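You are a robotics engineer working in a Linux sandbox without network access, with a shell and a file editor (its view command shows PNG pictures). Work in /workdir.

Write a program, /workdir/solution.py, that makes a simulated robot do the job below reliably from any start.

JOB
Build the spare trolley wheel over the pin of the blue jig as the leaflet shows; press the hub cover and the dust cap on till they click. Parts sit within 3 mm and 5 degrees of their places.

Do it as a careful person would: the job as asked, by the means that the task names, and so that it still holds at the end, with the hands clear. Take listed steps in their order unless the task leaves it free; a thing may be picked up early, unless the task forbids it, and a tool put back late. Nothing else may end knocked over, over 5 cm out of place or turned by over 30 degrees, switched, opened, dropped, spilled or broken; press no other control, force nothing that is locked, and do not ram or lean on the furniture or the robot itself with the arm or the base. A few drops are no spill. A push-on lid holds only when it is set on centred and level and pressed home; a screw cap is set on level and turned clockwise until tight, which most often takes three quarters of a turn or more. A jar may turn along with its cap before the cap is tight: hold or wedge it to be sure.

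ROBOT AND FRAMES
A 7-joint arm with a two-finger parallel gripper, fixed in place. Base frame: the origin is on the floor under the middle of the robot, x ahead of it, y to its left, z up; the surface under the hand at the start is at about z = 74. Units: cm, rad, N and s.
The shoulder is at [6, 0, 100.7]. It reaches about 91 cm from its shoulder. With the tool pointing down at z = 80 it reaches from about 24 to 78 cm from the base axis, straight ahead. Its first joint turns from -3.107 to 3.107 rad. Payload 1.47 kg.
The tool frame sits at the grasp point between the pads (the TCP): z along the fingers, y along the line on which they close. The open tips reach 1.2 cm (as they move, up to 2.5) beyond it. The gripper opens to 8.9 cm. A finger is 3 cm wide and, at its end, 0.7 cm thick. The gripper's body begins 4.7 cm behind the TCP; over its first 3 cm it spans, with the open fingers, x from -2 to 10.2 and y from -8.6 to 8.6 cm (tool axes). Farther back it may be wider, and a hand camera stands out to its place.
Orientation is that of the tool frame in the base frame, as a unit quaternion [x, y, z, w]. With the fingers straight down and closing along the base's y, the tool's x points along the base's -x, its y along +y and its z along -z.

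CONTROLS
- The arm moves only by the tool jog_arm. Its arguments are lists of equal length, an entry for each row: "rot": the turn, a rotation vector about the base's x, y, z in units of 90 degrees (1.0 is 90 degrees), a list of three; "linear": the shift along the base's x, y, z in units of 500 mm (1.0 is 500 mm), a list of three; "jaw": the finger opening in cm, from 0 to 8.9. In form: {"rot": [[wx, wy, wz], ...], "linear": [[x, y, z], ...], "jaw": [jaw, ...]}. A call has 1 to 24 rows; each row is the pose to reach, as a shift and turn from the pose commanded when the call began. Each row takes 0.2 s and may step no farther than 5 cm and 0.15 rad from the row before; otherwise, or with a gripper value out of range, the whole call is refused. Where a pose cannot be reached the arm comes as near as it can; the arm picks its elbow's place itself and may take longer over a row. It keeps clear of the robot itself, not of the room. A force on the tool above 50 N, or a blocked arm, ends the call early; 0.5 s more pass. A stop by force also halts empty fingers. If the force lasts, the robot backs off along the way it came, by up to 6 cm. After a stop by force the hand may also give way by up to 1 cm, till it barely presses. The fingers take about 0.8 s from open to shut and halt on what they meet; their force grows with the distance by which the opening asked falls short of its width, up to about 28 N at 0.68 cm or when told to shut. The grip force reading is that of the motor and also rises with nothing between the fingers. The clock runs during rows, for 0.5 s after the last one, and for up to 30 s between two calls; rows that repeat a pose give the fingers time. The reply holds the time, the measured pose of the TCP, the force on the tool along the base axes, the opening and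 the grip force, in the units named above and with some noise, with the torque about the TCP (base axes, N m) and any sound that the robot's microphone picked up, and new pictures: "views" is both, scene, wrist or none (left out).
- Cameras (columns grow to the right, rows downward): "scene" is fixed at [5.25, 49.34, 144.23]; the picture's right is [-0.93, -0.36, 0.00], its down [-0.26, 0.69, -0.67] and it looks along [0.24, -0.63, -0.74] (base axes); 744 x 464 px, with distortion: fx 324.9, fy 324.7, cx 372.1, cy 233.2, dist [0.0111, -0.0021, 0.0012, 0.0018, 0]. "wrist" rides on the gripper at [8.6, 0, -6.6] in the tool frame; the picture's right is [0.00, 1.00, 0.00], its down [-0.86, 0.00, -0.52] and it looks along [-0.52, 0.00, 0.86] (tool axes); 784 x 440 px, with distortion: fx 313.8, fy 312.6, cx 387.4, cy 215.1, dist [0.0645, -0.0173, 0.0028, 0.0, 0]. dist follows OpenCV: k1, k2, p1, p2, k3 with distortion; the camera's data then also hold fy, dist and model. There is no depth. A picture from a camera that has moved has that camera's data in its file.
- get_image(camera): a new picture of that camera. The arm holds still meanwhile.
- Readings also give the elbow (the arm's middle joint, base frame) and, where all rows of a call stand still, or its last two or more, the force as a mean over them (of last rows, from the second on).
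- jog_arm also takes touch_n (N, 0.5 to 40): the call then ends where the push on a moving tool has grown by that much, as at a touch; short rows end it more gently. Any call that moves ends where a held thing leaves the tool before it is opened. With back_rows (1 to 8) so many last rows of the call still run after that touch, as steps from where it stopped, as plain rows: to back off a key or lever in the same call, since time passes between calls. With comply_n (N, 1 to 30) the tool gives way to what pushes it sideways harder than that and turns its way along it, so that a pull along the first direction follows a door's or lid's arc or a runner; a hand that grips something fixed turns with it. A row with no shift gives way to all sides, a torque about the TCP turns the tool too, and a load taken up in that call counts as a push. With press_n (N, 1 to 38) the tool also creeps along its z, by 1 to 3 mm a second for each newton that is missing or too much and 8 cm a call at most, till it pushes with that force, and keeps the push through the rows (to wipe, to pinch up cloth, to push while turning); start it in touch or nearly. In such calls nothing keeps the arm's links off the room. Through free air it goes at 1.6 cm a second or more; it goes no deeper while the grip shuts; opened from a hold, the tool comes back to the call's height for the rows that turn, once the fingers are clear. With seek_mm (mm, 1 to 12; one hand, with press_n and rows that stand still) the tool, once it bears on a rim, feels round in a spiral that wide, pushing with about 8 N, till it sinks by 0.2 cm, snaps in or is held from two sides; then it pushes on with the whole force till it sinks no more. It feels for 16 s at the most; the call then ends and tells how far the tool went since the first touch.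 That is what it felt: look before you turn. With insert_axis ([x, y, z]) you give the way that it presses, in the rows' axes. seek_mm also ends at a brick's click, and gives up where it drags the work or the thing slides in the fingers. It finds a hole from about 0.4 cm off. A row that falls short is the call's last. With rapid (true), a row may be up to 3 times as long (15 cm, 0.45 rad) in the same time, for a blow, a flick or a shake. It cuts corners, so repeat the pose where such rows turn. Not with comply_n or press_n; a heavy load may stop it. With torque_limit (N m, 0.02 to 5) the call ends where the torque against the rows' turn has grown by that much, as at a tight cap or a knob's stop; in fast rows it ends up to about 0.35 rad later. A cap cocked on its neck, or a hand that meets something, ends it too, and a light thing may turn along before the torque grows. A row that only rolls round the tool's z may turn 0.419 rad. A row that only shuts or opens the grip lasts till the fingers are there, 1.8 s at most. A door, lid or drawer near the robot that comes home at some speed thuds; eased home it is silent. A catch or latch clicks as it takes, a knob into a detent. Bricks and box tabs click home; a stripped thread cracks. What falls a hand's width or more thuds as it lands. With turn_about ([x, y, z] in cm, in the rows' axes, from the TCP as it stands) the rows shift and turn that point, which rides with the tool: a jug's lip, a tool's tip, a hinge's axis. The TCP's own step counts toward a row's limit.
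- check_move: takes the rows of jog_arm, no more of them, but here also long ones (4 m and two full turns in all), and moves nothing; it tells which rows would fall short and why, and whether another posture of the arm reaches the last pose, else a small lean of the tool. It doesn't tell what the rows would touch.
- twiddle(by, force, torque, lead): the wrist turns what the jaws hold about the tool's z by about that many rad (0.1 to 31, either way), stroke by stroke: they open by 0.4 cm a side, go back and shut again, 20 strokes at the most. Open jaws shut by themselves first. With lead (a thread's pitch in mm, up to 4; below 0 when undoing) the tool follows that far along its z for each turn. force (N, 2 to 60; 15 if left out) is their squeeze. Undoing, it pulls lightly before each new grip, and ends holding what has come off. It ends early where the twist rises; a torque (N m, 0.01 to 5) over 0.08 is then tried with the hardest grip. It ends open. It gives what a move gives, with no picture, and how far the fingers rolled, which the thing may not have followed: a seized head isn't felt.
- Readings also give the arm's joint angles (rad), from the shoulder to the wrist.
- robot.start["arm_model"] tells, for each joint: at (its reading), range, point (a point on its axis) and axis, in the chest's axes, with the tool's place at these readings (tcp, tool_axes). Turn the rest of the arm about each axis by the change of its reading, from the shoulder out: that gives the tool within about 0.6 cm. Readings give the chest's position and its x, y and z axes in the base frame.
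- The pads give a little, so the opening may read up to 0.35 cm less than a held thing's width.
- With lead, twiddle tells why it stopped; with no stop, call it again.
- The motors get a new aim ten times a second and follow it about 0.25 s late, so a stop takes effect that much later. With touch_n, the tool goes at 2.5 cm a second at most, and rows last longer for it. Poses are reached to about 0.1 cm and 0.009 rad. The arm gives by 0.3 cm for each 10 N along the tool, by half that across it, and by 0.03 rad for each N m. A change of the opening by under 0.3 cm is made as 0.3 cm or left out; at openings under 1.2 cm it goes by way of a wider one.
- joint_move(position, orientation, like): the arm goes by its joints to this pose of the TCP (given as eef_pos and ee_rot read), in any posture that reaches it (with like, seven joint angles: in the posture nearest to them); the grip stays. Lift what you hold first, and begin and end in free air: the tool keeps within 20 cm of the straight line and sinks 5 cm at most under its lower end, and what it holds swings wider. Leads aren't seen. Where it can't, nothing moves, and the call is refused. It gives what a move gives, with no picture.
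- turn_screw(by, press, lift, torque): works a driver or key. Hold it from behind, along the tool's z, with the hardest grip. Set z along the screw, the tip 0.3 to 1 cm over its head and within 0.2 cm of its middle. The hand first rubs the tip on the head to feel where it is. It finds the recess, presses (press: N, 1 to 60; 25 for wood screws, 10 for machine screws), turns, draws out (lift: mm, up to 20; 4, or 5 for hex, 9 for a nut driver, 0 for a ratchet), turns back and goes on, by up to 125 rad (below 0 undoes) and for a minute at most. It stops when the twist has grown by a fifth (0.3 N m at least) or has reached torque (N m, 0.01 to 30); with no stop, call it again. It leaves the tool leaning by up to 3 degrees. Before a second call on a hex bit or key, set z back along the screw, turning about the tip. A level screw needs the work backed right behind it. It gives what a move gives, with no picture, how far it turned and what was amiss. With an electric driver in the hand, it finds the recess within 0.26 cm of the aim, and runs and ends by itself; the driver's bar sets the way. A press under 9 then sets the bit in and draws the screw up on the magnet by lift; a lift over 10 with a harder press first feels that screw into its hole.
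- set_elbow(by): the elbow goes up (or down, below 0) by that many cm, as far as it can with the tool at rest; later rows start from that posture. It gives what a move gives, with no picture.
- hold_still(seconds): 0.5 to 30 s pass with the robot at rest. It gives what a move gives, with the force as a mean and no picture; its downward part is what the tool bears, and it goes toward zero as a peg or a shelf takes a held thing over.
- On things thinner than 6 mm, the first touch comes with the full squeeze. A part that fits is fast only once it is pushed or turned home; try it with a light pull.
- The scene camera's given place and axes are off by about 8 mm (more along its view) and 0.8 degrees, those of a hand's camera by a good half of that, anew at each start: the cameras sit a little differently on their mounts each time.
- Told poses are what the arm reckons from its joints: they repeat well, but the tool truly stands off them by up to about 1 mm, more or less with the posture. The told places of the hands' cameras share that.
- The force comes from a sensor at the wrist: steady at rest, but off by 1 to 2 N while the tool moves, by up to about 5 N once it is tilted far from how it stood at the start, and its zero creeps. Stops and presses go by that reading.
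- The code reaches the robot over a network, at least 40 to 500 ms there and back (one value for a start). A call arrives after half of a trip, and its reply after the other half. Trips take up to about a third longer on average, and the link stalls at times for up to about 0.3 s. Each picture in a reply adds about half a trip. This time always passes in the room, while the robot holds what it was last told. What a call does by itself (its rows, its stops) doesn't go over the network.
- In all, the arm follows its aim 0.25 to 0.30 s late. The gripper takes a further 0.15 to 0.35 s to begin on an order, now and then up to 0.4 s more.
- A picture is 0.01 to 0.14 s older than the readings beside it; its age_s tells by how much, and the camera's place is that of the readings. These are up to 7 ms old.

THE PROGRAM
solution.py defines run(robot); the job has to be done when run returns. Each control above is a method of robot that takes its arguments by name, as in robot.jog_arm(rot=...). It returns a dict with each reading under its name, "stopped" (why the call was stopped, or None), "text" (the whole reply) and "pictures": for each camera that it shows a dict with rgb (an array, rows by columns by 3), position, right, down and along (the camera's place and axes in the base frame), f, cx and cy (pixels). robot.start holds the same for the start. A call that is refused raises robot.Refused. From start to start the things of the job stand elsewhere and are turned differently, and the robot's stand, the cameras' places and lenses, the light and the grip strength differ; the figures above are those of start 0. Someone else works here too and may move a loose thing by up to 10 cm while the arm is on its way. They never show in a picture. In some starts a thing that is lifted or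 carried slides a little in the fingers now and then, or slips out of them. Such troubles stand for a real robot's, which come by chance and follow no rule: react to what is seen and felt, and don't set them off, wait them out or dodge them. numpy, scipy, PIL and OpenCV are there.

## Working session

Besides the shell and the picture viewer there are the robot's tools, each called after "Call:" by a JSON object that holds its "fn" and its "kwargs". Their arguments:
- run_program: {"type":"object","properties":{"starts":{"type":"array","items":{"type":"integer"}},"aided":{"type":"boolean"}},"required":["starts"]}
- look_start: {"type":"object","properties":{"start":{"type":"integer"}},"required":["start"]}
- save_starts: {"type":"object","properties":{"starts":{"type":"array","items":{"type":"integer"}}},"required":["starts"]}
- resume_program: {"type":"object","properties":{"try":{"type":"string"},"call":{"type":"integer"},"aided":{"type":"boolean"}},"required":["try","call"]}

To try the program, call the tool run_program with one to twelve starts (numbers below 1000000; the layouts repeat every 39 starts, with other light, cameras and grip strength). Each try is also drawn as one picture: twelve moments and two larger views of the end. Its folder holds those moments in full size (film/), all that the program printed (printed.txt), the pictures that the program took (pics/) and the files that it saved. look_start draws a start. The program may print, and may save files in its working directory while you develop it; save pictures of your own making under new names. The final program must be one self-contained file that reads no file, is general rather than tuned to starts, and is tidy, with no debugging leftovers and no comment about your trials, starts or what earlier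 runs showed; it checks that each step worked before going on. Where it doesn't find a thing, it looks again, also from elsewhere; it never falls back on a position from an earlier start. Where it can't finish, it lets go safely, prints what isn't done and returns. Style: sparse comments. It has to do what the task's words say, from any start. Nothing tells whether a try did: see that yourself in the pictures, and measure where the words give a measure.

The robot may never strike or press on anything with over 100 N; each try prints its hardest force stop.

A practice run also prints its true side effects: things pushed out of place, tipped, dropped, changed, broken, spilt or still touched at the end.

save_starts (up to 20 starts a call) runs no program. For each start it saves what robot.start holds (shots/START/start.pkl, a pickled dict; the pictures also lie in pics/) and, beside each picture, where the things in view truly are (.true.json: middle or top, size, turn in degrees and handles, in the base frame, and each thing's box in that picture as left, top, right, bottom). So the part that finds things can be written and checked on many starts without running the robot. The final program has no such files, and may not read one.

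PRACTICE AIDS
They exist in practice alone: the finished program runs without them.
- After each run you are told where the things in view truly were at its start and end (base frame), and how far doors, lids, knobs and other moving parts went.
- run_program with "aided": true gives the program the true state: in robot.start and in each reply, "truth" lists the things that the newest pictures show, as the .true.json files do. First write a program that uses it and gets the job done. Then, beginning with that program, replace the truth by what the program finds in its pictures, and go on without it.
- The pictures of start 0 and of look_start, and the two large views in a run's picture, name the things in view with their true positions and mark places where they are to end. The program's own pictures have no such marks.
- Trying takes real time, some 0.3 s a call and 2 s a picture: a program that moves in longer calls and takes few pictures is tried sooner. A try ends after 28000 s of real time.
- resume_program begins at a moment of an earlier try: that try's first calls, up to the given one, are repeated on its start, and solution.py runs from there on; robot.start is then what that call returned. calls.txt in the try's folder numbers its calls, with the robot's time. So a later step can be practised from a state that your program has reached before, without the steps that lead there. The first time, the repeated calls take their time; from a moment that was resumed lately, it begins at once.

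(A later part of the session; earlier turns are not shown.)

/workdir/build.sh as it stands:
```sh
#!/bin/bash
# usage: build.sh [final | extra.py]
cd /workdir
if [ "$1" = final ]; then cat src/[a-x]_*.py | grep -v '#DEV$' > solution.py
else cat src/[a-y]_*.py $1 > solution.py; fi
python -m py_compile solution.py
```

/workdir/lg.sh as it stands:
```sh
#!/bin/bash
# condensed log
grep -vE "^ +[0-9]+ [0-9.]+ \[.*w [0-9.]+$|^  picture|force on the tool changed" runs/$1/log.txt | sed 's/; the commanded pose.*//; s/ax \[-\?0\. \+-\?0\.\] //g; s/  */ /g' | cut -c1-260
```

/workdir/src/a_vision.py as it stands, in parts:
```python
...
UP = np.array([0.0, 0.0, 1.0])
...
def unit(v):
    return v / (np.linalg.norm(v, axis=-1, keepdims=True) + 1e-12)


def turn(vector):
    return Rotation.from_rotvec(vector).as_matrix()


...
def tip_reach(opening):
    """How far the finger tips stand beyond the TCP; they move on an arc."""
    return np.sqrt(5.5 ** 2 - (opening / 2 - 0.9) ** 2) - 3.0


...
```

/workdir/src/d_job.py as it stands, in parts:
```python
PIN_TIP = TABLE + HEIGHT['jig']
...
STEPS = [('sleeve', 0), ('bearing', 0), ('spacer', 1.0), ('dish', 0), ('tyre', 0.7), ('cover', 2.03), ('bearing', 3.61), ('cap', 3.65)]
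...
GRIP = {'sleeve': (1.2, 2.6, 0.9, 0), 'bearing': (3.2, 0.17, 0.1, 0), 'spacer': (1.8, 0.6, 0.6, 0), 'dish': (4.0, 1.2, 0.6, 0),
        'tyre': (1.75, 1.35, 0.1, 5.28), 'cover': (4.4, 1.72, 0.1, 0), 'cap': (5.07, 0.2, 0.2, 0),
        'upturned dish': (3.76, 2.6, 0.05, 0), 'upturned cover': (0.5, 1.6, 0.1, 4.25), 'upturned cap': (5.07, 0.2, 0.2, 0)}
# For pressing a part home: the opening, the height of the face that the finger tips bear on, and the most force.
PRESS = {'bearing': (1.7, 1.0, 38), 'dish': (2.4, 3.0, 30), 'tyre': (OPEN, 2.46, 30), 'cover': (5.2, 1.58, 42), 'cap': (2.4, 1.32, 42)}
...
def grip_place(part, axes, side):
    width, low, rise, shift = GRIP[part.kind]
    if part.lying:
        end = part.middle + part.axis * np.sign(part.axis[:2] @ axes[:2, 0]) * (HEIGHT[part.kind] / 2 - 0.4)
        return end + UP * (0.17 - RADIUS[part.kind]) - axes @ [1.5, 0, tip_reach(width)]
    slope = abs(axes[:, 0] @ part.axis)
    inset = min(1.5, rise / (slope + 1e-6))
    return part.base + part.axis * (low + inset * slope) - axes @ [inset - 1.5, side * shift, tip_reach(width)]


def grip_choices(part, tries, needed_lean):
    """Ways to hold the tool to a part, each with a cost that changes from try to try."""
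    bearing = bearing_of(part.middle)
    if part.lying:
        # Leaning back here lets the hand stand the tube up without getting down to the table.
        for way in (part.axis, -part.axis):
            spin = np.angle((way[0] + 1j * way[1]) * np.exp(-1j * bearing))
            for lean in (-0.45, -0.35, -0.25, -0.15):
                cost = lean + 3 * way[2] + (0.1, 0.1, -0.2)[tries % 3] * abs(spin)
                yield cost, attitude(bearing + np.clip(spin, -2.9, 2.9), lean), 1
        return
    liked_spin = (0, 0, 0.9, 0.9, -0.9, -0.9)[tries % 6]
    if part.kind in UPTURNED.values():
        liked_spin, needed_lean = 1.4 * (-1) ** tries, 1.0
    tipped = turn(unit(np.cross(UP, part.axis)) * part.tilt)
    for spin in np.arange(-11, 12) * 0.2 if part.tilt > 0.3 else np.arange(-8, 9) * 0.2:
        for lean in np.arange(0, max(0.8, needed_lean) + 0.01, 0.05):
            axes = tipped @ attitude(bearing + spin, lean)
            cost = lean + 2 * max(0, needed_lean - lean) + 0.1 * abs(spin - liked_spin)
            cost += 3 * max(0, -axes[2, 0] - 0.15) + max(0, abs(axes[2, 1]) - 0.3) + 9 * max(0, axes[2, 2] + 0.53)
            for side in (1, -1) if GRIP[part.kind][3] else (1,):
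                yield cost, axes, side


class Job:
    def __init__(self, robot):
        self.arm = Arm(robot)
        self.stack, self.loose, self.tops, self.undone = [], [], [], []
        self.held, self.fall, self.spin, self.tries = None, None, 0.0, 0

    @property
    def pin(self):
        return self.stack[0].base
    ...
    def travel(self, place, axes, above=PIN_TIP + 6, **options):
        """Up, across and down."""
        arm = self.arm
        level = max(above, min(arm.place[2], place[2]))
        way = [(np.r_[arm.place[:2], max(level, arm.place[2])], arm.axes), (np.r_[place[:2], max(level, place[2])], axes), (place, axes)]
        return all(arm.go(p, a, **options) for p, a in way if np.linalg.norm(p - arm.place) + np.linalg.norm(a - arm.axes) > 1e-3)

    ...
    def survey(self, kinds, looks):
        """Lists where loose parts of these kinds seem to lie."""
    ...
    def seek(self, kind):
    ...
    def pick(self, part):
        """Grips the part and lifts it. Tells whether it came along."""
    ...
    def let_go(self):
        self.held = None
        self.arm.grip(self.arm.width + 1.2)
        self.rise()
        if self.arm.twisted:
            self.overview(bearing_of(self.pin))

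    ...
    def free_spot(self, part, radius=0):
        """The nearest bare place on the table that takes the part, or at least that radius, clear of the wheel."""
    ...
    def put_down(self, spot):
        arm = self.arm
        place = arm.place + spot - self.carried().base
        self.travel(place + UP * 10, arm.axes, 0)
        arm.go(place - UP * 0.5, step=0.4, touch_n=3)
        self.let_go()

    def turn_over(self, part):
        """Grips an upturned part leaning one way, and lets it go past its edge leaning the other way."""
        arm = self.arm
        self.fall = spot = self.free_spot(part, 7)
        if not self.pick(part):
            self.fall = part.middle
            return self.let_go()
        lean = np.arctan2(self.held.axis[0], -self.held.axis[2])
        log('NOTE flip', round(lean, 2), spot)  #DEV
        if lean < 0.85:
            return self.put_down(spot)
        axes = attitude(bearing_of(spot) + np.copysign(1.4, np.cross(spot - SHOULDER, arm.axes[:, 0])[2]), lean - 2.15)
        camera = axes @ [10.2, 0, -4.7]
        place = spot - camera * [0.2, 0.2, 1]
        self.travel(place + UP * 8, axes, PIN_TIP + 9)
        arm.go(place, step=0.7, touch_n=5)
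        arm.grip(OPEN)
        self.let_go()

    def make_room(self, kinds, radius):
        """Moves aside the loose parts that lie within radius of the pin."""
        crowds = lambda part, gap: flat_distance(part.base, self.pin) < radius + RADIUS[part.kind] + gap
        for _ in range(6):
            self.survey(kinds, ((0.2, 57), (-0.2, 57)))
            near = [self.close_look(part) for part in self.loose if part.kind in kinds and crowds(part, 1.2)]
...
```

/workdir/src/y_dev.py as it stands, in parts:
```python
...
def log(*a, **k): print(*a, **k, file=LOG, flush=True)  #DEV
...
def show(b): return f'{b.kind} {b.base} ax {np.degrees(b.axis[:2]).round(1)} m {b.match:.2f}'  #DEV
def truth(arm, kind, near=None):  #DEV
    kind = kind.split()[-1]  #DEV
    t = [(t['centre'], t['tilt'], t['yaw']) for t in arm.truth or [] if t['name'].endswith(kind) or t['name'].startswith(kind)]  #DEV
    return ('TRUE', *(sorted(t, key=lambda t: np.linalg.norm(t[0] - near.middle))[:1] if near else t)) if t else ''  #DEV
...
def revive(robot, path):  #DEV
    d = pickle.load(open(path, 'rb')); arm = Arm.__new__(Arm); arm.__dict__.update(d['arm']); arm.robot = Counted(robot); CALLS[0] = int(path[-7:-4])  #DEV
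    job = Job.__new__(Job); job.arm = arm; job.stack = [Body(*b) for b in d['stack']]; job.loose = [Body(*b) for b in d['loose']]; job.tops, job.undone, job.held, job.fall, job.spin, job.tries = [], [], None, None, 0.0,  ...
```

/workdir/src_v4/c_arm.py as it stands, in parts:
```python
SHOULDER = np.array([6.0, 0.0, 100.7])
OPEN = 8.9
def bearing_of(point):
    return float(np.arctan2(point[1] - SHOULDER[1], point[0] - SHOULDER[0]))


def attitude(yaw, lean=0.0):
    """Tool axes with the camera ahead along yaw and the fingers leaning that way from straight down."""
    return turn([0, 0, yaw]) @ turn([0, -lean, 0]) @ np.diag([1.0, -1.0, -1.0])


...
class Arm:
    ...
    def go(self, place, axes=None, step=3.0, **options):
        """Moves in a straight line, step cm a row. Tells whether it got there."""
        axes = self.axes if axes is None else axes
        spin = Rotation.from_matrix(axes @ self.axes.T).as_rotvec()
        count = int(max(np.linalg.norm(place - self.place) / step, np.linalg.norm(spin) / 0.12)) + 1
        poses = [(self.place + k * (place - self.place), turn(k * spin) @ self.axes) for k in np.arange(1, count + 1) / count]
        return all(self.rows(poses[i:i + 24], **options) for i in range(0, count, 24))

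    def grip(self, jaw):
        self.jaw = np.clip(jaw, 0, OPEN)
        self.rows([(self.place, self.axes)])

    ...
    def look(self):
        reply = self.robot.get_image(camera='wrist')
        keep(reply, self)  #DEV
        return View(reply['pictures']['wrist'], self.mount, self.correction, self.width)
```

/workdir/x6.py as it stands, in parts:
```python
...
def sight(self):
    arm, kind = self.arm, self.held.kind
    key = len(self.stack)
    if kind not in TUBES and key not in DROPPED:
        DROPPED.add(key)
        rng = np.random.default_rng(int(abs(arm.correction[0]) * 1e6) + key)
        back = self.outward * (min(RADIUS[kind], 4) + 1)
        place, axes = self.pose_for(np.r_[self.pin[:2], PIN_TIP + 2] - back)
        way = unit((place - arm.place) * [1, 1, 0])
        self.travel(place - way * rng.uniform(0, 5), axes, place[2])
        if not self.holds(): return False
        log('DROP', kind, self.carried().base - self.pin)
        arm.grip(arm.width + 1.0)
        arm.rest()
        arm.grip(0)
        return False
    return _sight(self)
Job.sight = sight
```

View /workdir/runs/030_start206/film.png

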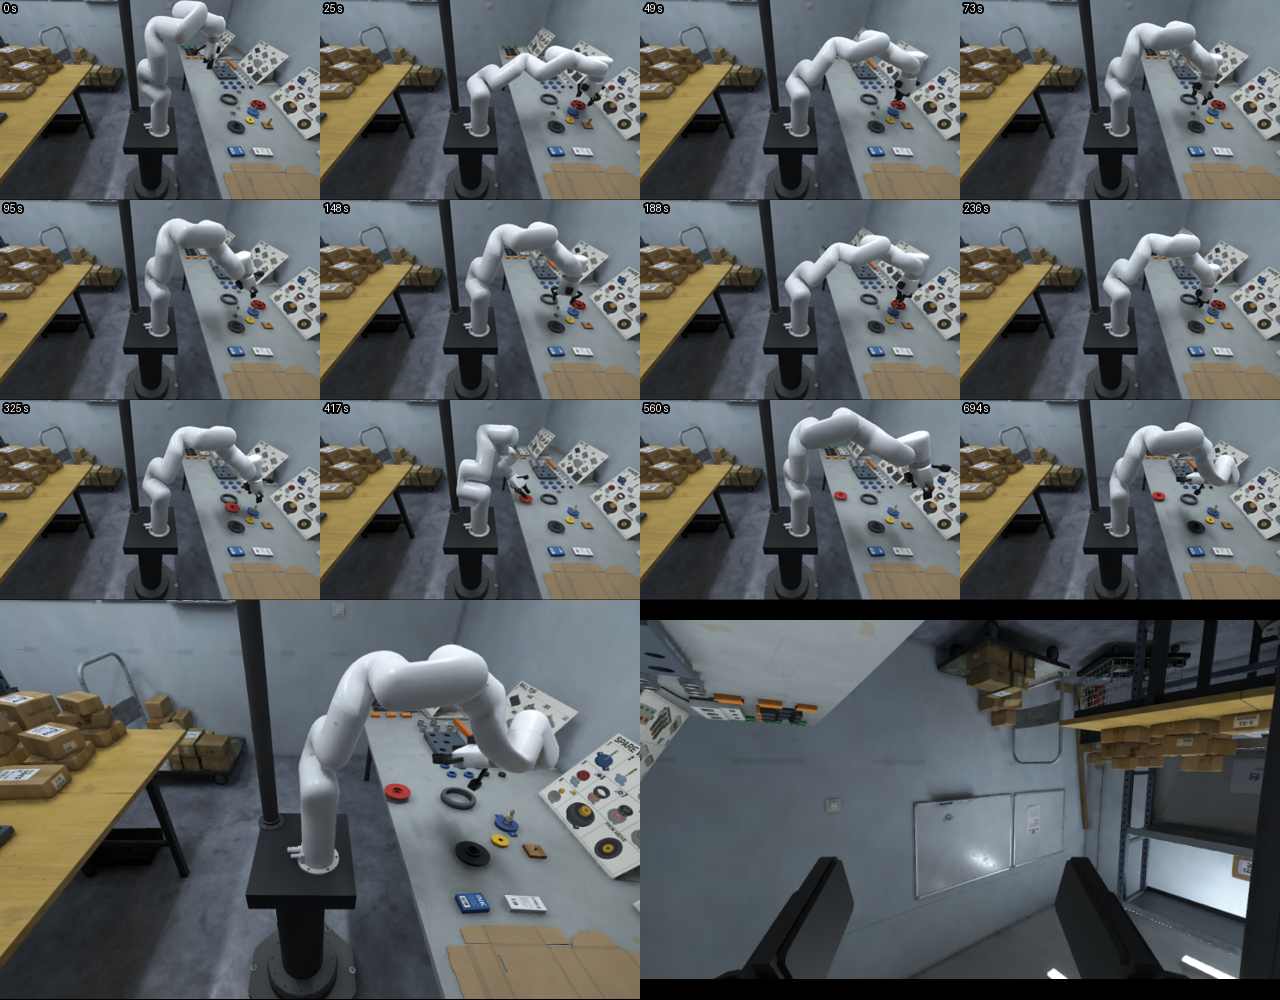

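```bash
cd /workdir && python - <<'E'
s=open('src/d_job.py').read()
s=s.replace("""        arm.grip(OPEN)
        self.let_go()

    def make_room""","""        arm.grip(arm.width + 1.0)
        arm.go(place - 8 * unit(axes[:, 2] * [1, 1, 0]), step=0.7, touch_n=10)
        self.let_go()

    def make_room""")
open('src/d_job.py','w').write(s)
E
cat > x9.py <<'E'

def run(robot):
    job = revive(robot, STATE)
    job.tries = 1
    job.survey(list(dict(STEPS)), ((0.25, 57), (-0.25, 57)))
    for job.tries in (1, 2, 3):
        log('STEP', KIND, job.tries)
        part = job.seek(KIND)
        print(job.tries, show(part), truth(job.arm, KIND, part))
        if part.kind == KIND: break
        job.turn_over(part)
E
(cat x9.py; echo "STATE, KIND = '/workdir/runs/030_start206/state167.pkl', 'dish'") > tmp/x.py; ./build.sh tmp/x.py
```

```text
(no output)
```

Call:
{"fn": "resume_program", "kwargs": {"try": "030_start206", "call": 167, "aided": true}}

```text
start 206: the program ran to its end; ended at 517 s after 74 calls; force stops 0; side effects: none; picture: runs/031_start206/film.png
truly, at the start (base frame, cm): axle sleeve middle [73.0, 3.5, 77.7], turned -95.0 degrees; ball bearing middle [71.1, 41.2, 74.5], turned -179.0 degrees; spacer tube middle [61.9, 20.2, 75.3], turned -154.0 degrees; hub dish middle [77.9, 23.8, 75.5], turned 27.0 degrees; wheel tyre middle [58.9, 30.2, 75.2], turned -5.0 degrees; ball bearing middle [56.3, 14.8, 74.5], turned 175.0 degrees; hub cover middle [53.0, 1.9, 75.3], turned -159.0 degrees; dust cap middle [64.4, 7.8, 74.6], turned -171.0 degrees; retaining ring middle [63.0, 48.3, 74.6], turned 90.0 degrees; retaining ring middle [62.5, 55.5, 74.6], turned 90.0 degrees
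truly, at the end (base frame, cm): axle sleeve middle [70.5, 16.0, 77.7], turned -83.0 degrees; ball bearing middle [71.1, 41.2, 74.5], turned -179.0 degrees; spacer tube middle [70.6, 16.1, 77.5], turned -159.0 degrees; hub dish middle [50.9, 5.6, 75.7], turned 96.0 degrees; wheel tyre middle [58.9, 30.2, 75.2], turned -5.0 degrees; ball bearing middle [70.6, 16.1, 75.7], turned 136.0 degrees; hub cover middle [52.7, -1.2, 75.3], turned -168.0 degrees; dust cap middle [65.0, 7.8, 74.6], turned -173.0 degrees; retaining ring middle [63.0, 48.3, 74.6], turned 90.0 degrees; retaining ring middle [70.2, 48.0, 74.6], turned 90.0 degrees; peg block middle [73.0, 3.5, 75.3], turned -95.0 degrees; retaining ring middle [69.8, 55.3, 74.6], turned 90.0 degrees; thumb nut middle [77.2, 48.2, 74.8], turned 90.0 degrees; ink carton middle [46.0, -15.6, 74.9], turned -86.0 degrees; cable carton middle [59.5, -15.8, 74.8], turned -93.0 degrees; retaining ring middle [77.0, 55.4, 74.6], turned 90.0 degrees
truly, parts that move: flat brown box left back ear turns from 90 (shut) to 0 (open) degrees: 0 at the start, 0 to 0 on the way, 0 at the end; flat brown box left lid wing turns from 90 (shut) to 0 (open) degrees: 0 at the start, 0 to 0 on the way, 0 at the end; flat brown box left side turns from 90 (shut) to 0 (open) degrees: 0 at the start, 0 to 0 on the way, 0 at the end; flat brown box left front ear turns from 90 (shut) to 0 (open) degrees: -0 at the start, -0 to -0 on the way, -0 at the end; flat brown box lid turns from 90 (shut) to 0 (open) degrees: -0 at the start, -0 to -0 on the way, -0 at the end; flat brown box back wall turns from 90 (shut) to 0 (open) degrees: -0 at the start, -0 to -0 on the way, -0 at the end
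1 upturned dish [56.83 19.01 73.98] ax [0. 0.] m 0.39 ('TRUE', ([56.8, 19.0, 75.5], 180, 97.0))
3 upturned dish [59.15  8.36 74.01] ax [-0.  0.] m 0.36 ('TRUE', ([59.2, 8.2, 75.8], 169, 74.0))
4 upturned dish [37.56 29.8  73.99] ax [-0.  0.] m 0.39 ('TRUE', ([37.6, 29.7, 75.5], 180, 127.0))
```

```bash
cd /workdir && ./lg.sh 031_start206 | cut -c1-170 | head -90; ls runs/031_start206/film
```

```text
loose cap [64. 8.] 0.95; dish [57. 19.] 0.83; tyre [59. 30.] 0.80; bearing [71. 41.] 0.77; cover [53. 3.] 0.44; spacer [ 57. -15.] 0.34; bearing [77. 48.] 0.23; spacer [ 
STEP dish 1
close 0.27 upturned dish [56.77 19. 74.01] m 0.48
close 0.73 upturned dish [56.83 19.01 73.98] m 0.39
spot [66.71 64.92 -5.46]
 175 315.0 [56.17 19.99 87.06] F [0.6 0.6 2.2] w 5.34 Q [ 1.27 0.62 -0.64 1.86 -0.72 1.09 2.19] [15.01, 18.5, 122.2]
 176 318.0 [56.13 20.07 81.03] F [0.9 0.8 2.2] w 5.34 Q [ 1.23 0.74 -0.61 1.85 -0.7 1.01 2.26] [16.4, 20.68, 119.4]
hover upturned dish [56.88 19. 73.99] m 0.33 lean 1.00 ('TRUE', ([56.8, 19.0, 75.5], 180, 97.0))
 178 319.1 [56.22 20.04 81.04] F [0.8 0.5 2.2] w 5.34 Q [ 1.23 0.74 -0.61 1.85 -0.7 1.01 2.26] [16.51, 20.71, 119.31]
 179 320.7 [56.24 20. 79.26] F [0.1 0.9 5.3] w 5.38 Q [ 1.22 0.79 -0.6 1.84 -0.7 0.98 2.28] [16.89, 21.31, 118.38]
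 180 322.8 [56.3 20.06 79.38] F [0.8 0.53 6.66] w 3.94 Q [ 1.22 0.79 -0.6 1.83 -0.7 0.99 2.28] [16.89, 21.4, 118.3]
 181 324.0 [56.17 20.05 81.2 ] F [0.7 1.2 1.5] w 3.94 Q [ 1.23 0.74 -0.61 1.85 -0.7 1.01 2.26] [16.42, 20.71, 119.41]
NOTE flip 1.01 [64.92 -5.46 74. ]
 182 325.2 [56.17 20.02 90.04] F [1. 0.9 1.3] w 3.94 Q [ 1.28 0.56 -0.65 1.85 -0.74 1.14 2.15] [14.49, 17.29, 123.4]
 183 329.8 [64.73 -3.86 89.98] F [ 1.9 -2.2 -2. ] w 3.94 Q [-0.29 0.92 -0.24 1.17 1.1 1.84 0.85] [30.88, -8.71, 114.4]
 184 330.7 [64.73 -3.82 89.33] F [ 2.1 -1.9 -2.1] w 3.94 Q [-0.29 0.93 -0.24 1.18 1.1 1.84 0.84] [31.09, -8.71, 114.2]
 185 334.5 [64.73 -3.76 81.35] F [ 1.5 -2.2 -1.9] w 3.94 Q [-0.27 1.07 -0.26 1.14 1.12 1.78 0.74] [32.8, -8.93, 110.18]
 186 335.7 [64.73 -3.75 81.36] F [ 1.47 -2.16 -1.48] w 4.91 Q [-0.27 1.07 -0.26 1.14 1.12 1.78 0.74] [32.8, -8.93, 110.18]
 187 339.6 [ 65.39 -11.73 81.33] F [ 1.6 -2.3 -1. ] w 4.91 Q [-0.46 1.33 -0.23 0.67 1.09 1.95 0.87] [32.12, -14.31, 102.69]
 188 340.8 [ 65.4 -11.82 81.32] F [ 1.63 -1.88 -1.02] w 6.12 Q [-0.46 1.33 -0.23 0.66 1.09 1.95 0.88] [32.01, -14.27, 102.61]
 189 342.3 [ 65.4 -11.81 85.94] F [ 1.9 -2.2 -1.7] w 6.12 Q [-0.46 1.23 -0.22 0.72 1.09 1.98 0.91] [31.79, -14.11, 105.5]
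STEP dish 2
 190 343.6 [ 65.41 -11.78 86.97] F [ 1.9 -2.3 -1.3] w 8.89 Q [-0.46 1.22 -0.22 0.72 1.09 1.99 0.92] [31.7, -14.1, 106.08]
dropped upturned dish [63.85 1.78 77.5 ] ax [-30. 40.3] m 0.25 [63.06 2.84 78.23] 61 ('TRUE', ([59.2, 8.2, 75.8], 169, 74.0))
loose cap [64. 8.] 0.95; tyre [59. 30.] 0.80; bearing [71. 41.] 0.77; cover [53. 3.] 0.44; spacer [ 57. -15.] 0.34; bearing [77. 48.] 0.23; spacer [ 60. -14.] 0.22; space
close 0.25 upturned dish [59.14 8.37 74. ] m 0.38
close 0.58 upturned dish [59.15 8.36 74.01] m 0.36
spot [28.97 46.24 19.1 ]
 201 401.3 [58.78 9.49 86.95] F [0.7 0.8 2.3] w 5.38 Q [ 1.25 0.71 -0.87 1.89 -0.55 1.01 2.08] [16.51, 19.42, 120.71]
 202 404.4 [58.72 9.42 81.05] F [0.9 1.1 2.5] w 5.38 Q [ 1.2 0.83 -0.81 1.89 -0.52 0.92 2.14] [18.21, 21.09, 117.78]
hover upturned dish [59.24 8.27 74.01] m 0.33 lean 1.00 ('TRUE', ([59.2, 8.2, 75.8], 169, 74.0))
 204 405.4 [58.82 9.43 81.03] F [0.9 1.2 2.3] w 5.38 Q [ 1.2 0.83 -0.81 1.88 -0.52 0.92 2.14] [18.21, 21.09, 117.78]
 206 408.7 [58.8 9.43 79.62] F [1.05 0.95 2.82] w 3.98 Q [ 1.19 0.86 -0.8 1.88 -0.51 0.9 2.16] [18.62, 21.49, 116.99]
 207 409.9 [58.82 9.43 81.65] F [0.8 0.9 1.5] w 3.98 Q [ 1.21 0.82 -0.82 1.89 -0.52 0.93 2.14] [17.99, 21.01, 118.09]
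NOTE flip 1.0 [46.24 19.1 74. ]
 208 411.2 [58.81 9.4 90.03] F [0.9 1.1 1.5] w 3.98 Q [ 1.28 0.65 -0.9 1.89 -0.58 1.06 2.05] [15.81, 18.29, 122.01]
 209 415.8 [45.18 20.42 90.08] F [ 2.2 -1.6 -2.6] w 3.98 Q [ 0.46 0.51 -0.5 1.9 1.01 1.78 0.54] [23.5, 5.8, 124.1]
 210 416.6 [45.18 20.42 89.42] F [ 2. -1.6 -2. ] w 3.98 Q [ 0.46 0.52 -0.5 1.9 1.01 1.77 0.53] [23.7, 5.91, 123.9]
 211 420.4 [45.14 20.47 81.36] F [ 1.8 -1.8 -2.1] w 3.98 Q [ 0.42 0.69 -0.44 1.88 1.06 1.7 0.41] [27.29, 7.1, 120.31]
 212 421.7 [45.15 20.48 81.39] F [ 1.8 -1.78 -1.62] w 4.95 Q [ 0.42 0.69 -0.44 1.88 1.06 1.7 0.41] [27.29, 7.1, 120.31]
 213 425.5 [49.78 13.83 81.4 ] F [ 1.5 -1.3 -1.7] w 4.95 Q [ 0.28 0.83 -0.48 1.64 1.01 1.84 0.4 ] [30.49, 4.59, 117.09]
 214 426.7 [49.78 13.88 81.41] F [ 1.69 -1.67 -1.6 ] w 6.16 Q [ 0.28 0.83 -0.48 1.64 1.01 1.84 0.4 ] [30.39, 4.6, 117.07]
 215 428.2 [49.71 13.88 86. ] F [ 1.7 -1.9 -0.9] w 6.16 Q [ 0.29 0.73 -0.49 1.66 0.98 1.88 0.46] [28.7, 4.2, 119.39]
STEP dish 3
 216 429.6 [49.74 13.88 87.03] F [ 1.7 -2.1 -1.7] w 8.85 Q [ 0.29 0.71 -0.49 1.66 0.98 1.89 0.47] [28.39, 4.11, 119.89]
dropped upturned dish [38.07 27.54 74.81] ax [-1.1 28.1] m 0.22 [38.04 28.27 76.12] 29 ('TRUE', ([37.6, 29.7, 75.5], 180, 127.0))
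loose cap [64. 8.] 0.95; tyre [59. 30.] 0.80; bearing [71. 41.] 0.77; cover [53. 3.] 0.44; spacer [ 57. -15.] 0.34; bearing [77. 48.] 0.23; spacer [ 60. -14.] 0.22; space
close 0.32 upturned dish [37.62 29.69 74. ] m 0.52
close 0.74 upturned dish [37.56 29.8 73.99] m 0.39
spot [45.07 48.2 19.1 ]
 227 489.4 [38.12 28.74 86.96] F [ 1.6 -1.4 -1.2] w 5.34 Q [ 0.83 0.31 -0.56 2.21 1.1 1.41 -2.53] [16.91, 7.69, 127.28]
 228 492.4 [38.1 28.71 81.02] F [ 1.8 -1.8 -1.4] w 5.34 Q [ 0.78 0.46 -0.51 2.19 1.18 1.38 -2.66] [20.02, 10.3, 124.9]
hover upturned dish [37.61 29.76 73.99] ax [ 0. -0.] m 0.36 lean 1.00 ('TRUE', ([37.6, 29.7, 75.5], 180, 127.0))
 230 493.4 [38.2 28.71 81.04] F [ 1.6 -1.8 -1.4] w 5.34 Q [ 0.78 0.46 -0.51 2.19 1.18 1.39 -2.66] [20.0, 10.31, 124.8]
 231 495.1 [38.18 28.73 79.19] F [ 1.9 -1.3 -1. ] w 5.34 Q [ 0.76 0.52 -0.49 2.18 1.21 1.38 -2.7 ] [20.99, 10.99, 123.89]
 232 497.1 [38.24 28.68 79.31] F [ 1.14 -2.15 2.8 ] w 3.82 Q [ 0.76 0.51 -0.49 2.18 1.21 1.38 -2.7 ] [21.09, 10.91, 123.9]
 233 498.4 [38.18 28.65 81.18] F [ 1.6 -1.7 -2.4] w 3.82 Q [ 0.8 0.47 -0.53 2.19 1.18 1.4 -2.66] [19.9, 10.41, 124.89]
NOTE flip 1.0 [48.2 19.1 74. ]
 234 499.7 [38.17 28.63 89.97] F [ 1.5 -1.6 -2.2] w 3.82 Q [ 0.81 0.23 -0.56 2.21 1.05 1.42 -2.46] [15.51, 6.11, 128.2]
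 235 504.3 [48.54 17.46 90.02] F [1.2 1. 1.9] w 3.82 Q [ 1.3 0.57 -0.57 1.86 -0.67 1.48 -0.79] [13.89, 18.1, 123.01]
 236 505.1 [48.5 17.37 89.33] F [1.4 1.3 1.7] w 3.82 Q [ 1.3 0.58 -0.56 1.87 -0.67 1.46 -0.78] [14.01, 18.31, 122.79]
 237 509.0 [48.54 17.4 81.28] F [1. 1.6 1.8] w 3.82 Q [ 1.26 0.75 -0.53 1.85 -0.61 1.33 -0.7 ] [15.59, 21.39, 118.99]
 238 510.2 [48.54 17.4 81.29] F [0.96 1.52 2.16] w 4.84 Q [ 1.26 0.75 -0.53 1.85 -0.61 1.33 -0.7 ] [15.59, 21.39, 118.99]
 239 514.0 [46.46 25.23 81.35] F [1.3 1. 2.4] w 4.84 Q [ 1.29 0.86 -0.45 1.62 -0.53 1.51 -0.72] [15.22, 23.71, 116.2]
 240 515.2 [46.46 25.16 81.34] F [1.29 0.7 2.51] w 6.04 Q [ 1.29 0.86 -0.45 1.62 -0.53 1.51 -0.71] [15.21, 23.58, 116.3]
 241 516.7 [46.5 25.14 85.96] F [1.2 0.8 2.3] w 6.04 Q [ 1.31 0.77 -0.47 1.63 -0.56 1.57 -0.76] [14.51, 22.19, 118.58]
00_0s.png
01_25s.png
02_44s.png
03_66s.png
04_89s.png
05_125s.png
06_165s.png
07_199s.png
08_252s.png
09_330s.png
10_401s.png
11_517s.png
```

View /workdir/runs/031_start206/film.png

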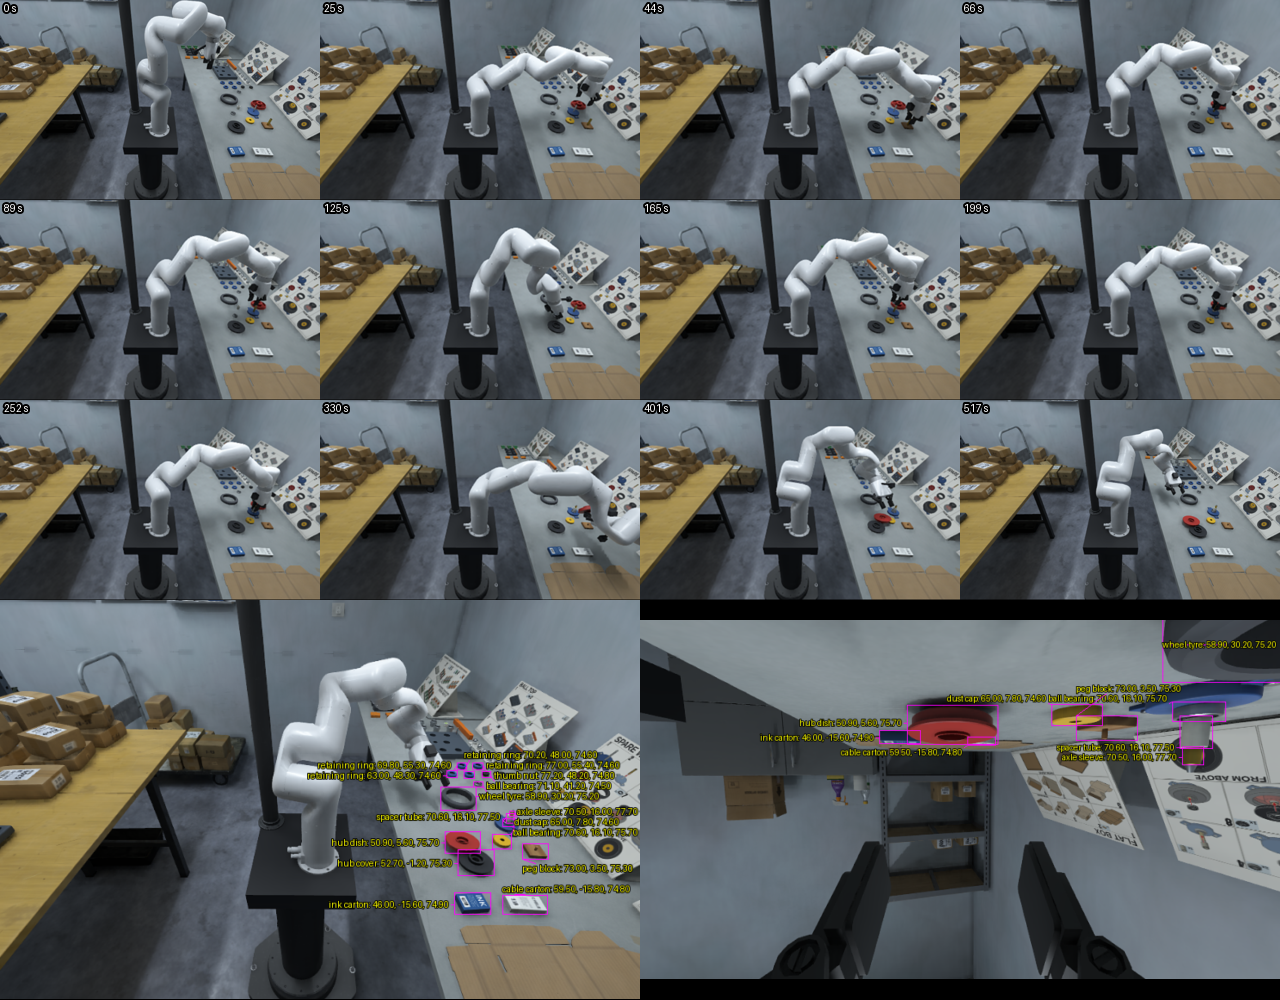

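```bash
cd /workdir && cp -r src src_v5 && python - <<'E'
s=open('src/d_job.py').read()
s=s.replace("""# For pressing a part home""","""# For turning a part over: the hand's lean as it grips, its lean as it lets go, and the TCP's height then.
OVERTURN = {'upturned dish': (-0.7, 1.25, 3.2), 'upturned cover': (-0.7, 1.25, 3.2), 'upturned cap': (1.0, -1.15, 7.4)}
# For pressing a part home""")
s=s.replace("""    slope = abs(axes[:, 0] @ part.axis)
    inset = min(1.5, rise / (slope + 1e-6))
    return part.base + part.axis * (low + inset * slope) - axes @ [inset - 1.5, side * shift, tip_reach(width)]
""","""    slope = axes[:, 0] @ part.axis
    inset = min(1.5, rise / (abs(slope) + 1e-6))
    return part.base + part.axis * (low + inset * abs(slope)) - axes @ [(inset - 1.5) * np.sign(slope), side * shift, tip_reach(width)]
""")
old=s[s.index("    liked_spin = (0, 0, 0.9"):s.index("class Job:")]
new='''    liked_spin = (0, 0, 0.9, 0.9, -0.9, -0.9)[tries % 6]
    tipped = turn(unit(np.cross(UP, part.axis)) * part.tilt)
    for spin in np.arange(-11, 12) * 0.2 if part.tilt > 0.3 else np.arange(-8, 9) * 0.2:
        for side in (1, -1) if GRIP[part.kind][3] else (1,):
            if part.kind in OVERTURN and part.tilt < 0.2 and abs(spin) > 0.9:
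                yield -0.1 * abs(spin) - 0.3, tipped @ attitude(bearing + spin, OVERTURN[part.kind][0]), side
            for lean in np.arange(17) * 0.05:
                axes = tipped @ attitude(bearing + spin, lean)
                cost = lean + 2 * max(0, needed_lean - lean) + 0.1 * abs(spin - liked_spin)
                cost += 3 * max(0, -axes[2, 0] - 0.15) + max(0, abs(axes[2, 1]) - 0.3) + 9 * max(0, axes[2, 2] + 0.53)
                yield cost, axes, side


'''
s=s.replace(old,new)
old=s[s.index("    def turn_over"):s.index("    def make_room")]
new='''    def turn_over(self, part):
        """Grips an upturned part leaning one way, and sets it on its edge leaning the other way, so that it tips over."""
        arm, (first, last, height) = self.arm, OVERTURN[part.kind]
        self.fall = spot = self.free_spot(part, 7)
        if not self.pick(part):
            self.fall = part.middle
            return self.let_go()
        lean = np.arctan2(self.held.axis[0], -self.held.axis[2])
        log('NOTE flip', round(lean, 2), spot)  #DEV
        if abs(lean - first) > 0.15:
            return self.put_down(spot)
        axes = attitude(bearing_of(spot) + np.copysign(1.4, np.cross(spot - SHOULDER, arm.axes[:, 0])[2]), last)
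        place = spot + UP * height
        self.travel(place + UP * 10, axes, PIN_TIP + 9)
        arm.go(place, step=0.5, touch_n=3)
        arm.look()  #DEV
        log('   T', truth(arm, part.kind, part))  #DEV
        arm.grip(arm.width + 1.0)
        arm.look()  #DEV
        log('   T', truth(arm, part.kind, part))  #DEV
        arm.go(arm.place - 10 * axes[:, 2], step=0.7, touch_n=10)
        self.let_go()

'''
s=s.replace(old,new)
open('src/d_job.py','w').write(s)
E
./build.sh tmp/x.py
```

```text
(no output)
```

Call:
{"fn": "resume_program", "kwargs": {"try": "030_start206", "call": 167, "aided": true}}

```text
start 206: the program ran to its end; ended at 350 s after 29 calls; force stops 0; side effects: none; picture: runs/032_start206/film.png
truly, at the start (base frame, cm): axle sleeve middle [73.0, 3.5, 77.7], turned -95.0 degrees; ball bearing middle [71.1, 41.2, 74.5], turned -179.0 degrees; spacer tube middle [61.9, 20.2, 75.3], turned -154.0 degrees; hub dish middle [77.9, 23.8, 75.5], turned 27.0 degrees; wheel tyre middle [58.9, 30.2, 75.2], turned -5.0 degrees; ball bearing middle [56.3, 14.8, 74.5], turned 175.0 degrees; hub cover middle [53.0, 1.9, 75.3], turned -159.0 degrees; dust cap middle [64.4, 7.8, 74.6], turned -171.0 degrees; retaining ring middle [63.0, 48.3, 74.6], turned 90.0 degrees; retaining ring middle [62.5, 55.5, 74.6], turned 90.0 degrees
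truly, at the end (base frame, cm): spacer tube middle [70.6, 16.1, 77.5], turned -159.0 degrees; hub dish middle [65.2, -8.5, 75.5], turned -59.0 degrees; wheel tyre middle [58.9, 30.2, 75.2], turned -5.0 degrees; ball bearing middle [70.6, 16.1, 75.7], turned 136.0 degrees; hub cover middle [53.0, 1.9, 75.3], turned -159.0 degrees; dust cap middle [64.4, 7.8, 74.6], turned -171.0 degrees; cable carton middle [59.5, -15.9, 74.8], turned -94.0 degrees; ink carton middle [46.0, -15.6, 74.9], turned -86.0 degrees; flat brown box left back ear middle [62.0, -23.8, 74.1], turned to 0.0 degrees (shut 90.0, open 0.0); flat brown box left side middle [52.8, -23.8, 74.1], turned to 0.0 degrees (shut 90.0, open 0.0); flat brown box left front ear middle [43.6, -23.8, 74.1], turned to -0.0 degrees (shut 90.0, open 0.0); flat brown box left lid wing middle [71.0, -24.9, 74.1], turned to 0.0 degrees (shut 90.0, open 0.0); peg block middle [73.0, 3.5, 75.3], turned -95.0 degrees; flat brown box back wall middle [62.0, -36.0, 74.1], turned to -0.0 degrees (shut 90.0, open 0.0); flat brown box middle [52.8, -36.0, 74.1], turned -90.0 degrees; flat brown box lid middle [70.7, -36.0, 74.1], turned to -0.0 degrees (shut 90.0, open 0.0)
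truly, parts that move: flat brown box left back ear turns from 90 (shut) to 0 (open) degrees: 0 at the start, 0 to 0 on the way, 0 at the end; flat brown box left side turns from 90 (shut) to 0 (open) degrees: 0 at the start, 0 to 0 on the way, 0 at the end; flat brown box left lid wing turns from 90 (shut) to 0 (open) degrees: 0 at the start, 0 to 0 on the way, 0 at the end; flat brown box left front ear turns from 90 (shut) to 0 (open) degrees: -0 at the start, -0 to -0 on the way, -0 at the end; flat brown box back wall turns from 90 (shut) to 0 (open) degrees: -0 at the start, -0 to -0 on the way, -0 at the end; flat brown box lid turns from 90 (shut) to 0 (open) degrees: -0 at the start, -0 to -0 on the way, -0 at the end
1 upturned dish [56.81 19.   74.01] ax [0. 0.] m 0.45 ('TRUE', ([56.8, 19.0, 75.5], 180, 97.0))
2 dish [65.28 -8.38 73.97] ax [-0.1 -0.1] m 0.82 ('TRUE', ([65.2, -8.5, 75.5], 0, -59.0))
```

```bash
cd /workdir && ./lg.sh 032_start206 | cut -c1-130; (cat x9.py; echo "STATE, KIND = '/workdir/runs/030_start205/state243.pkl', 'cover'") > tmp/x.py; ./build.sh tmp/x.py
```

```text
loose cap [64. 8.] 0.95; dish [57. 19.] 0.82; tyre [59. 30.] 0.80; bearing [71. 41.] 0.76; cover [53. 3.] 0.44; spacer [ 57. -15.]
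STEP dish 1
close 0.27 upturned dish [56.78 18.99 74.01] m 0.49
close 0.73 upturned dish [56.81 19. 74.01] m 0.45
spot [64.45 64.92 -5.46]
hover upturned dish [56.7 18.96 74.08] ax [ 0. -0.] m 0.38 lean -0.70 ('TRUE', ([56.8, 19.0, 75.5], 180, 97.0))
NOTE flip -0.7 [64.92 -5.46 74. ]
 183 328.8 [64.91 -5.43 90.07] F [1.1 1.4 2. ] w 3.94 Q [ 0.95 0.95 -0.91 1.63 -0.6 1.13 2.06] [24.3, 18.4, 115.21]
 184 329.7 [64.93 -5.49 87.22] F [1.3 1.2 1.9] w 3.94 Q [ 0.93 0.99 -0.88 1.62 -0.58 1.11 2.1 ] [25.1, 18.71, 113.93]
 T ('TRUE', ([65.1, -9.5, 79.1], 63, -42.0))
 187 335.9 [64.91 -5.52 78.16] F [1.1 1. 2.14] w 4.91 Q [ 0.86 1.17 -0.81 1.55 -0.53 1.05 2.19] [27.3, 19.12, 108.7]
 T ('TRUE', ([65.2, -10.5, 78.2], 43, -55.0))
 189 340.7 [64.12 3.96 81.33] F [1.4 1.3 2.1] w 4.91 Q [ 0.96 1.15 -0.77 1.42 -0.48 1.28 2.15] [25.18, 21.09, 109.31]
 190 341.9 [64.13 3.98 81.35] F [1.3 1.26 2.24] w 6.12 Q [ 0.96 1.15 -0.77 1.42 -0.48 1.28 2.15] [25.18, 21.09, 109.31]
 191 343.4 [64.14 3.87 86.06] F [1.5 1.4 2. ] w 6.12 Q [ 0.99 1.06 -0.81 1.46 -0.5 1.3 2.11] [24.11, 20.8, 111.9]
STEP dish 2
 192 344.8 [64.14 3.94 87.03] F [1.6 1.1 1.9] w 8.89 Q [ 1. 1.04 -0.81 1.46 -0.51 1.31 2.1 ] [23.91, 20.7, 112.29]
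dropped dish [65.28 -8.38 73.97] ax [-0.1 -0.1] m 0.82 [65.28 -8.39 75.47] 0 ('TRUE', ([65.2, -8.5, 75.5], 0, -59.0))
```

Call:
{"fn": "resume_program", "kwargs": {"try": "030_start205", "call": 243, "aided": true}}

```text
start 205: the program ran to its end; ended at 519 s after 34 calls; force stops 0; side effects: none; picture: runs/033_start205/film.png
truly, at the start (base frame, cm): axle sleeve middle [65.8, 4.0, 77.7], turned -98.0 degrees; ball bearing middle [78.0, 12.9, 74.5], turned 3.0 degrees; spacer tube middle [59.8, 1.9, 75.3], turned -151.0 degrees; hub dish middle [71.2, 23.1, 75.5], turned -87.0 degrees; wheel tyre middle [50.0, 29.6, 75.2], turned -170.0 degrees; ball bearing middle [69.6, 12.2, 74.5], turned 110.0 degrees; hub cover middle [47.0, 11.7, 75.3], turned -129.0 degrees; dust cap middle [57.5, -5.2, 74.6], turned -46.0 degrees; retaining ring middle [53.0, 43.3, 74.6], turned 90.0 degrees; retaining ring middle [52.5, 50.5, 74.6], turned 90.0 degrees
truly, at the end (base frame, cm): axle sleeve middle [60.5, 11.0, 77.7], turned -90.0 degrees; ball bearing middle [78.0, 12.9, 74.5], turned 3.0 degrees; spacer tube middle [60.5, 11.0, 77.5], turned -96.0 degrees; hub dish middle [60.5, 11.0, 76.7], turned -156.0 degrees; wheel tyre middle [60.5, 11.0, 77.1], turned -135.0 degrees; hub cover middle [39.0, 22.0, 75.3], turned 88.0 degrees; dust cap middle [57.5, -5.2, 74.6], turned -46.0 degrees; peg block middle [65.7, 4.0, 75.3], turned -98.0 degrees; retaining ring middle [53.0, 43.3, 74.6], turned 90.0 degrees; retaining ring middle [60.2, 43.0, 74.6], turned 90.0 degrees; ink carton middle [36.0, -20.6, 74.9], turned -86.0 degrees; retaining ring middle [52.5, 50.5, 74.6], turned 90.0 degrees; cable carton middle [49.5, -20.8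, 74.8], turned -93.0 degrees; thumb nut middle [67.2, 43.2, 74.8], turned 90.0 degrees; retaining ring middle [59.8, 50.3, 74.6], turned 90.0 degrees
truly, parts that move: flat brown box left back ear turns from 90 (shut) to 0 (open) degrees: 0 at the start, 0 to 0 on the way, 0 at the end; flat brown box left lid wing turns from 90 (shut) to 0 (open) degrees: 0 at the start, 0 to 0 on the way, 0 at the end; flat brown box left side turns from 90 (shut) to 0 (open) degrees: 0 at the start, 0 to 0 on the way, 0 at the end; flat brown box left front ear turns from 90 (shut) to 0 (open) degrees: -0 at the start, -0 to -0 on the way, -0 at the end
2 upturned cover [43.77  8.44 74.01] ax [0. 0.] m 0.60 
2 cover [39.01 22.04 74.06] ax [ 0.4 -0.1] m 0.66 ('TRUE', ([39.0, 22.0, 75.3], 0, 88.0))
```

```bash
cd /workdir && ./lg.sh 033_start205 | cut -c1-130 | grep -vE "^ [0-9]+ " ; python - <<'E'
s=open('src/d_job.py').read()
s=s.replace("""        arm.look()  #DEV
        log('   T', truth(arm, part.kind, part))  #DEV
""","")
s=s.replace("""        place = spot + UP * height
""","""        place = spot + UP * height - axes[:, 2] * [2.5, 2.5, 0]
""")
open('src/d_job.py','w').write(s)
E
./build.sh
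```

```text
loose cap [57. -5.] 0.85; bearing [78. 13.] 0.71; bearing [75. 51.] 0.34; bearing [67. 43.] 0.28; spacer [72. 48.] 0.28; spacer [ 
STEP cover 1
close 0.2 cover [78.26 13.15 73.99] m 0.12
loose cap [57. -5.] 0.85; bearing [78. 13.] 0.71; bearing [75. 51.] 0.34; bearing [67. 43.] 0.28; spacer [72. 48.] 0.28; spacer [ 
close 0.32 upturned cover [43.77 8.44 74.01] m 0.60
close 0.49 upturned cover [43.77 8.44 74.01] m 0.60
spot [15.5 43.32 23.94]
hover upturned cover [43.69 8.36 74.06] ax [ 0. -0.] m 0.34 lean -0.70 
NOTE flip -0.7 [43.32 23.94 74. ]
 T ('TRUE', ([41.9, 19.0, 78.6], 68, 53.0))
 T ('TRUE', ([40.9, 19.7, 78.0], 46, 49.0))
STEP cover 2
dropped cover [39.01 22.04 74.06] ax [ 0.4 -0.1] m 0.66 [39.01 22.03 75.36] 0 ('TRUE', ([39.0, 22.0, 75.3], 0, 88.0))
```

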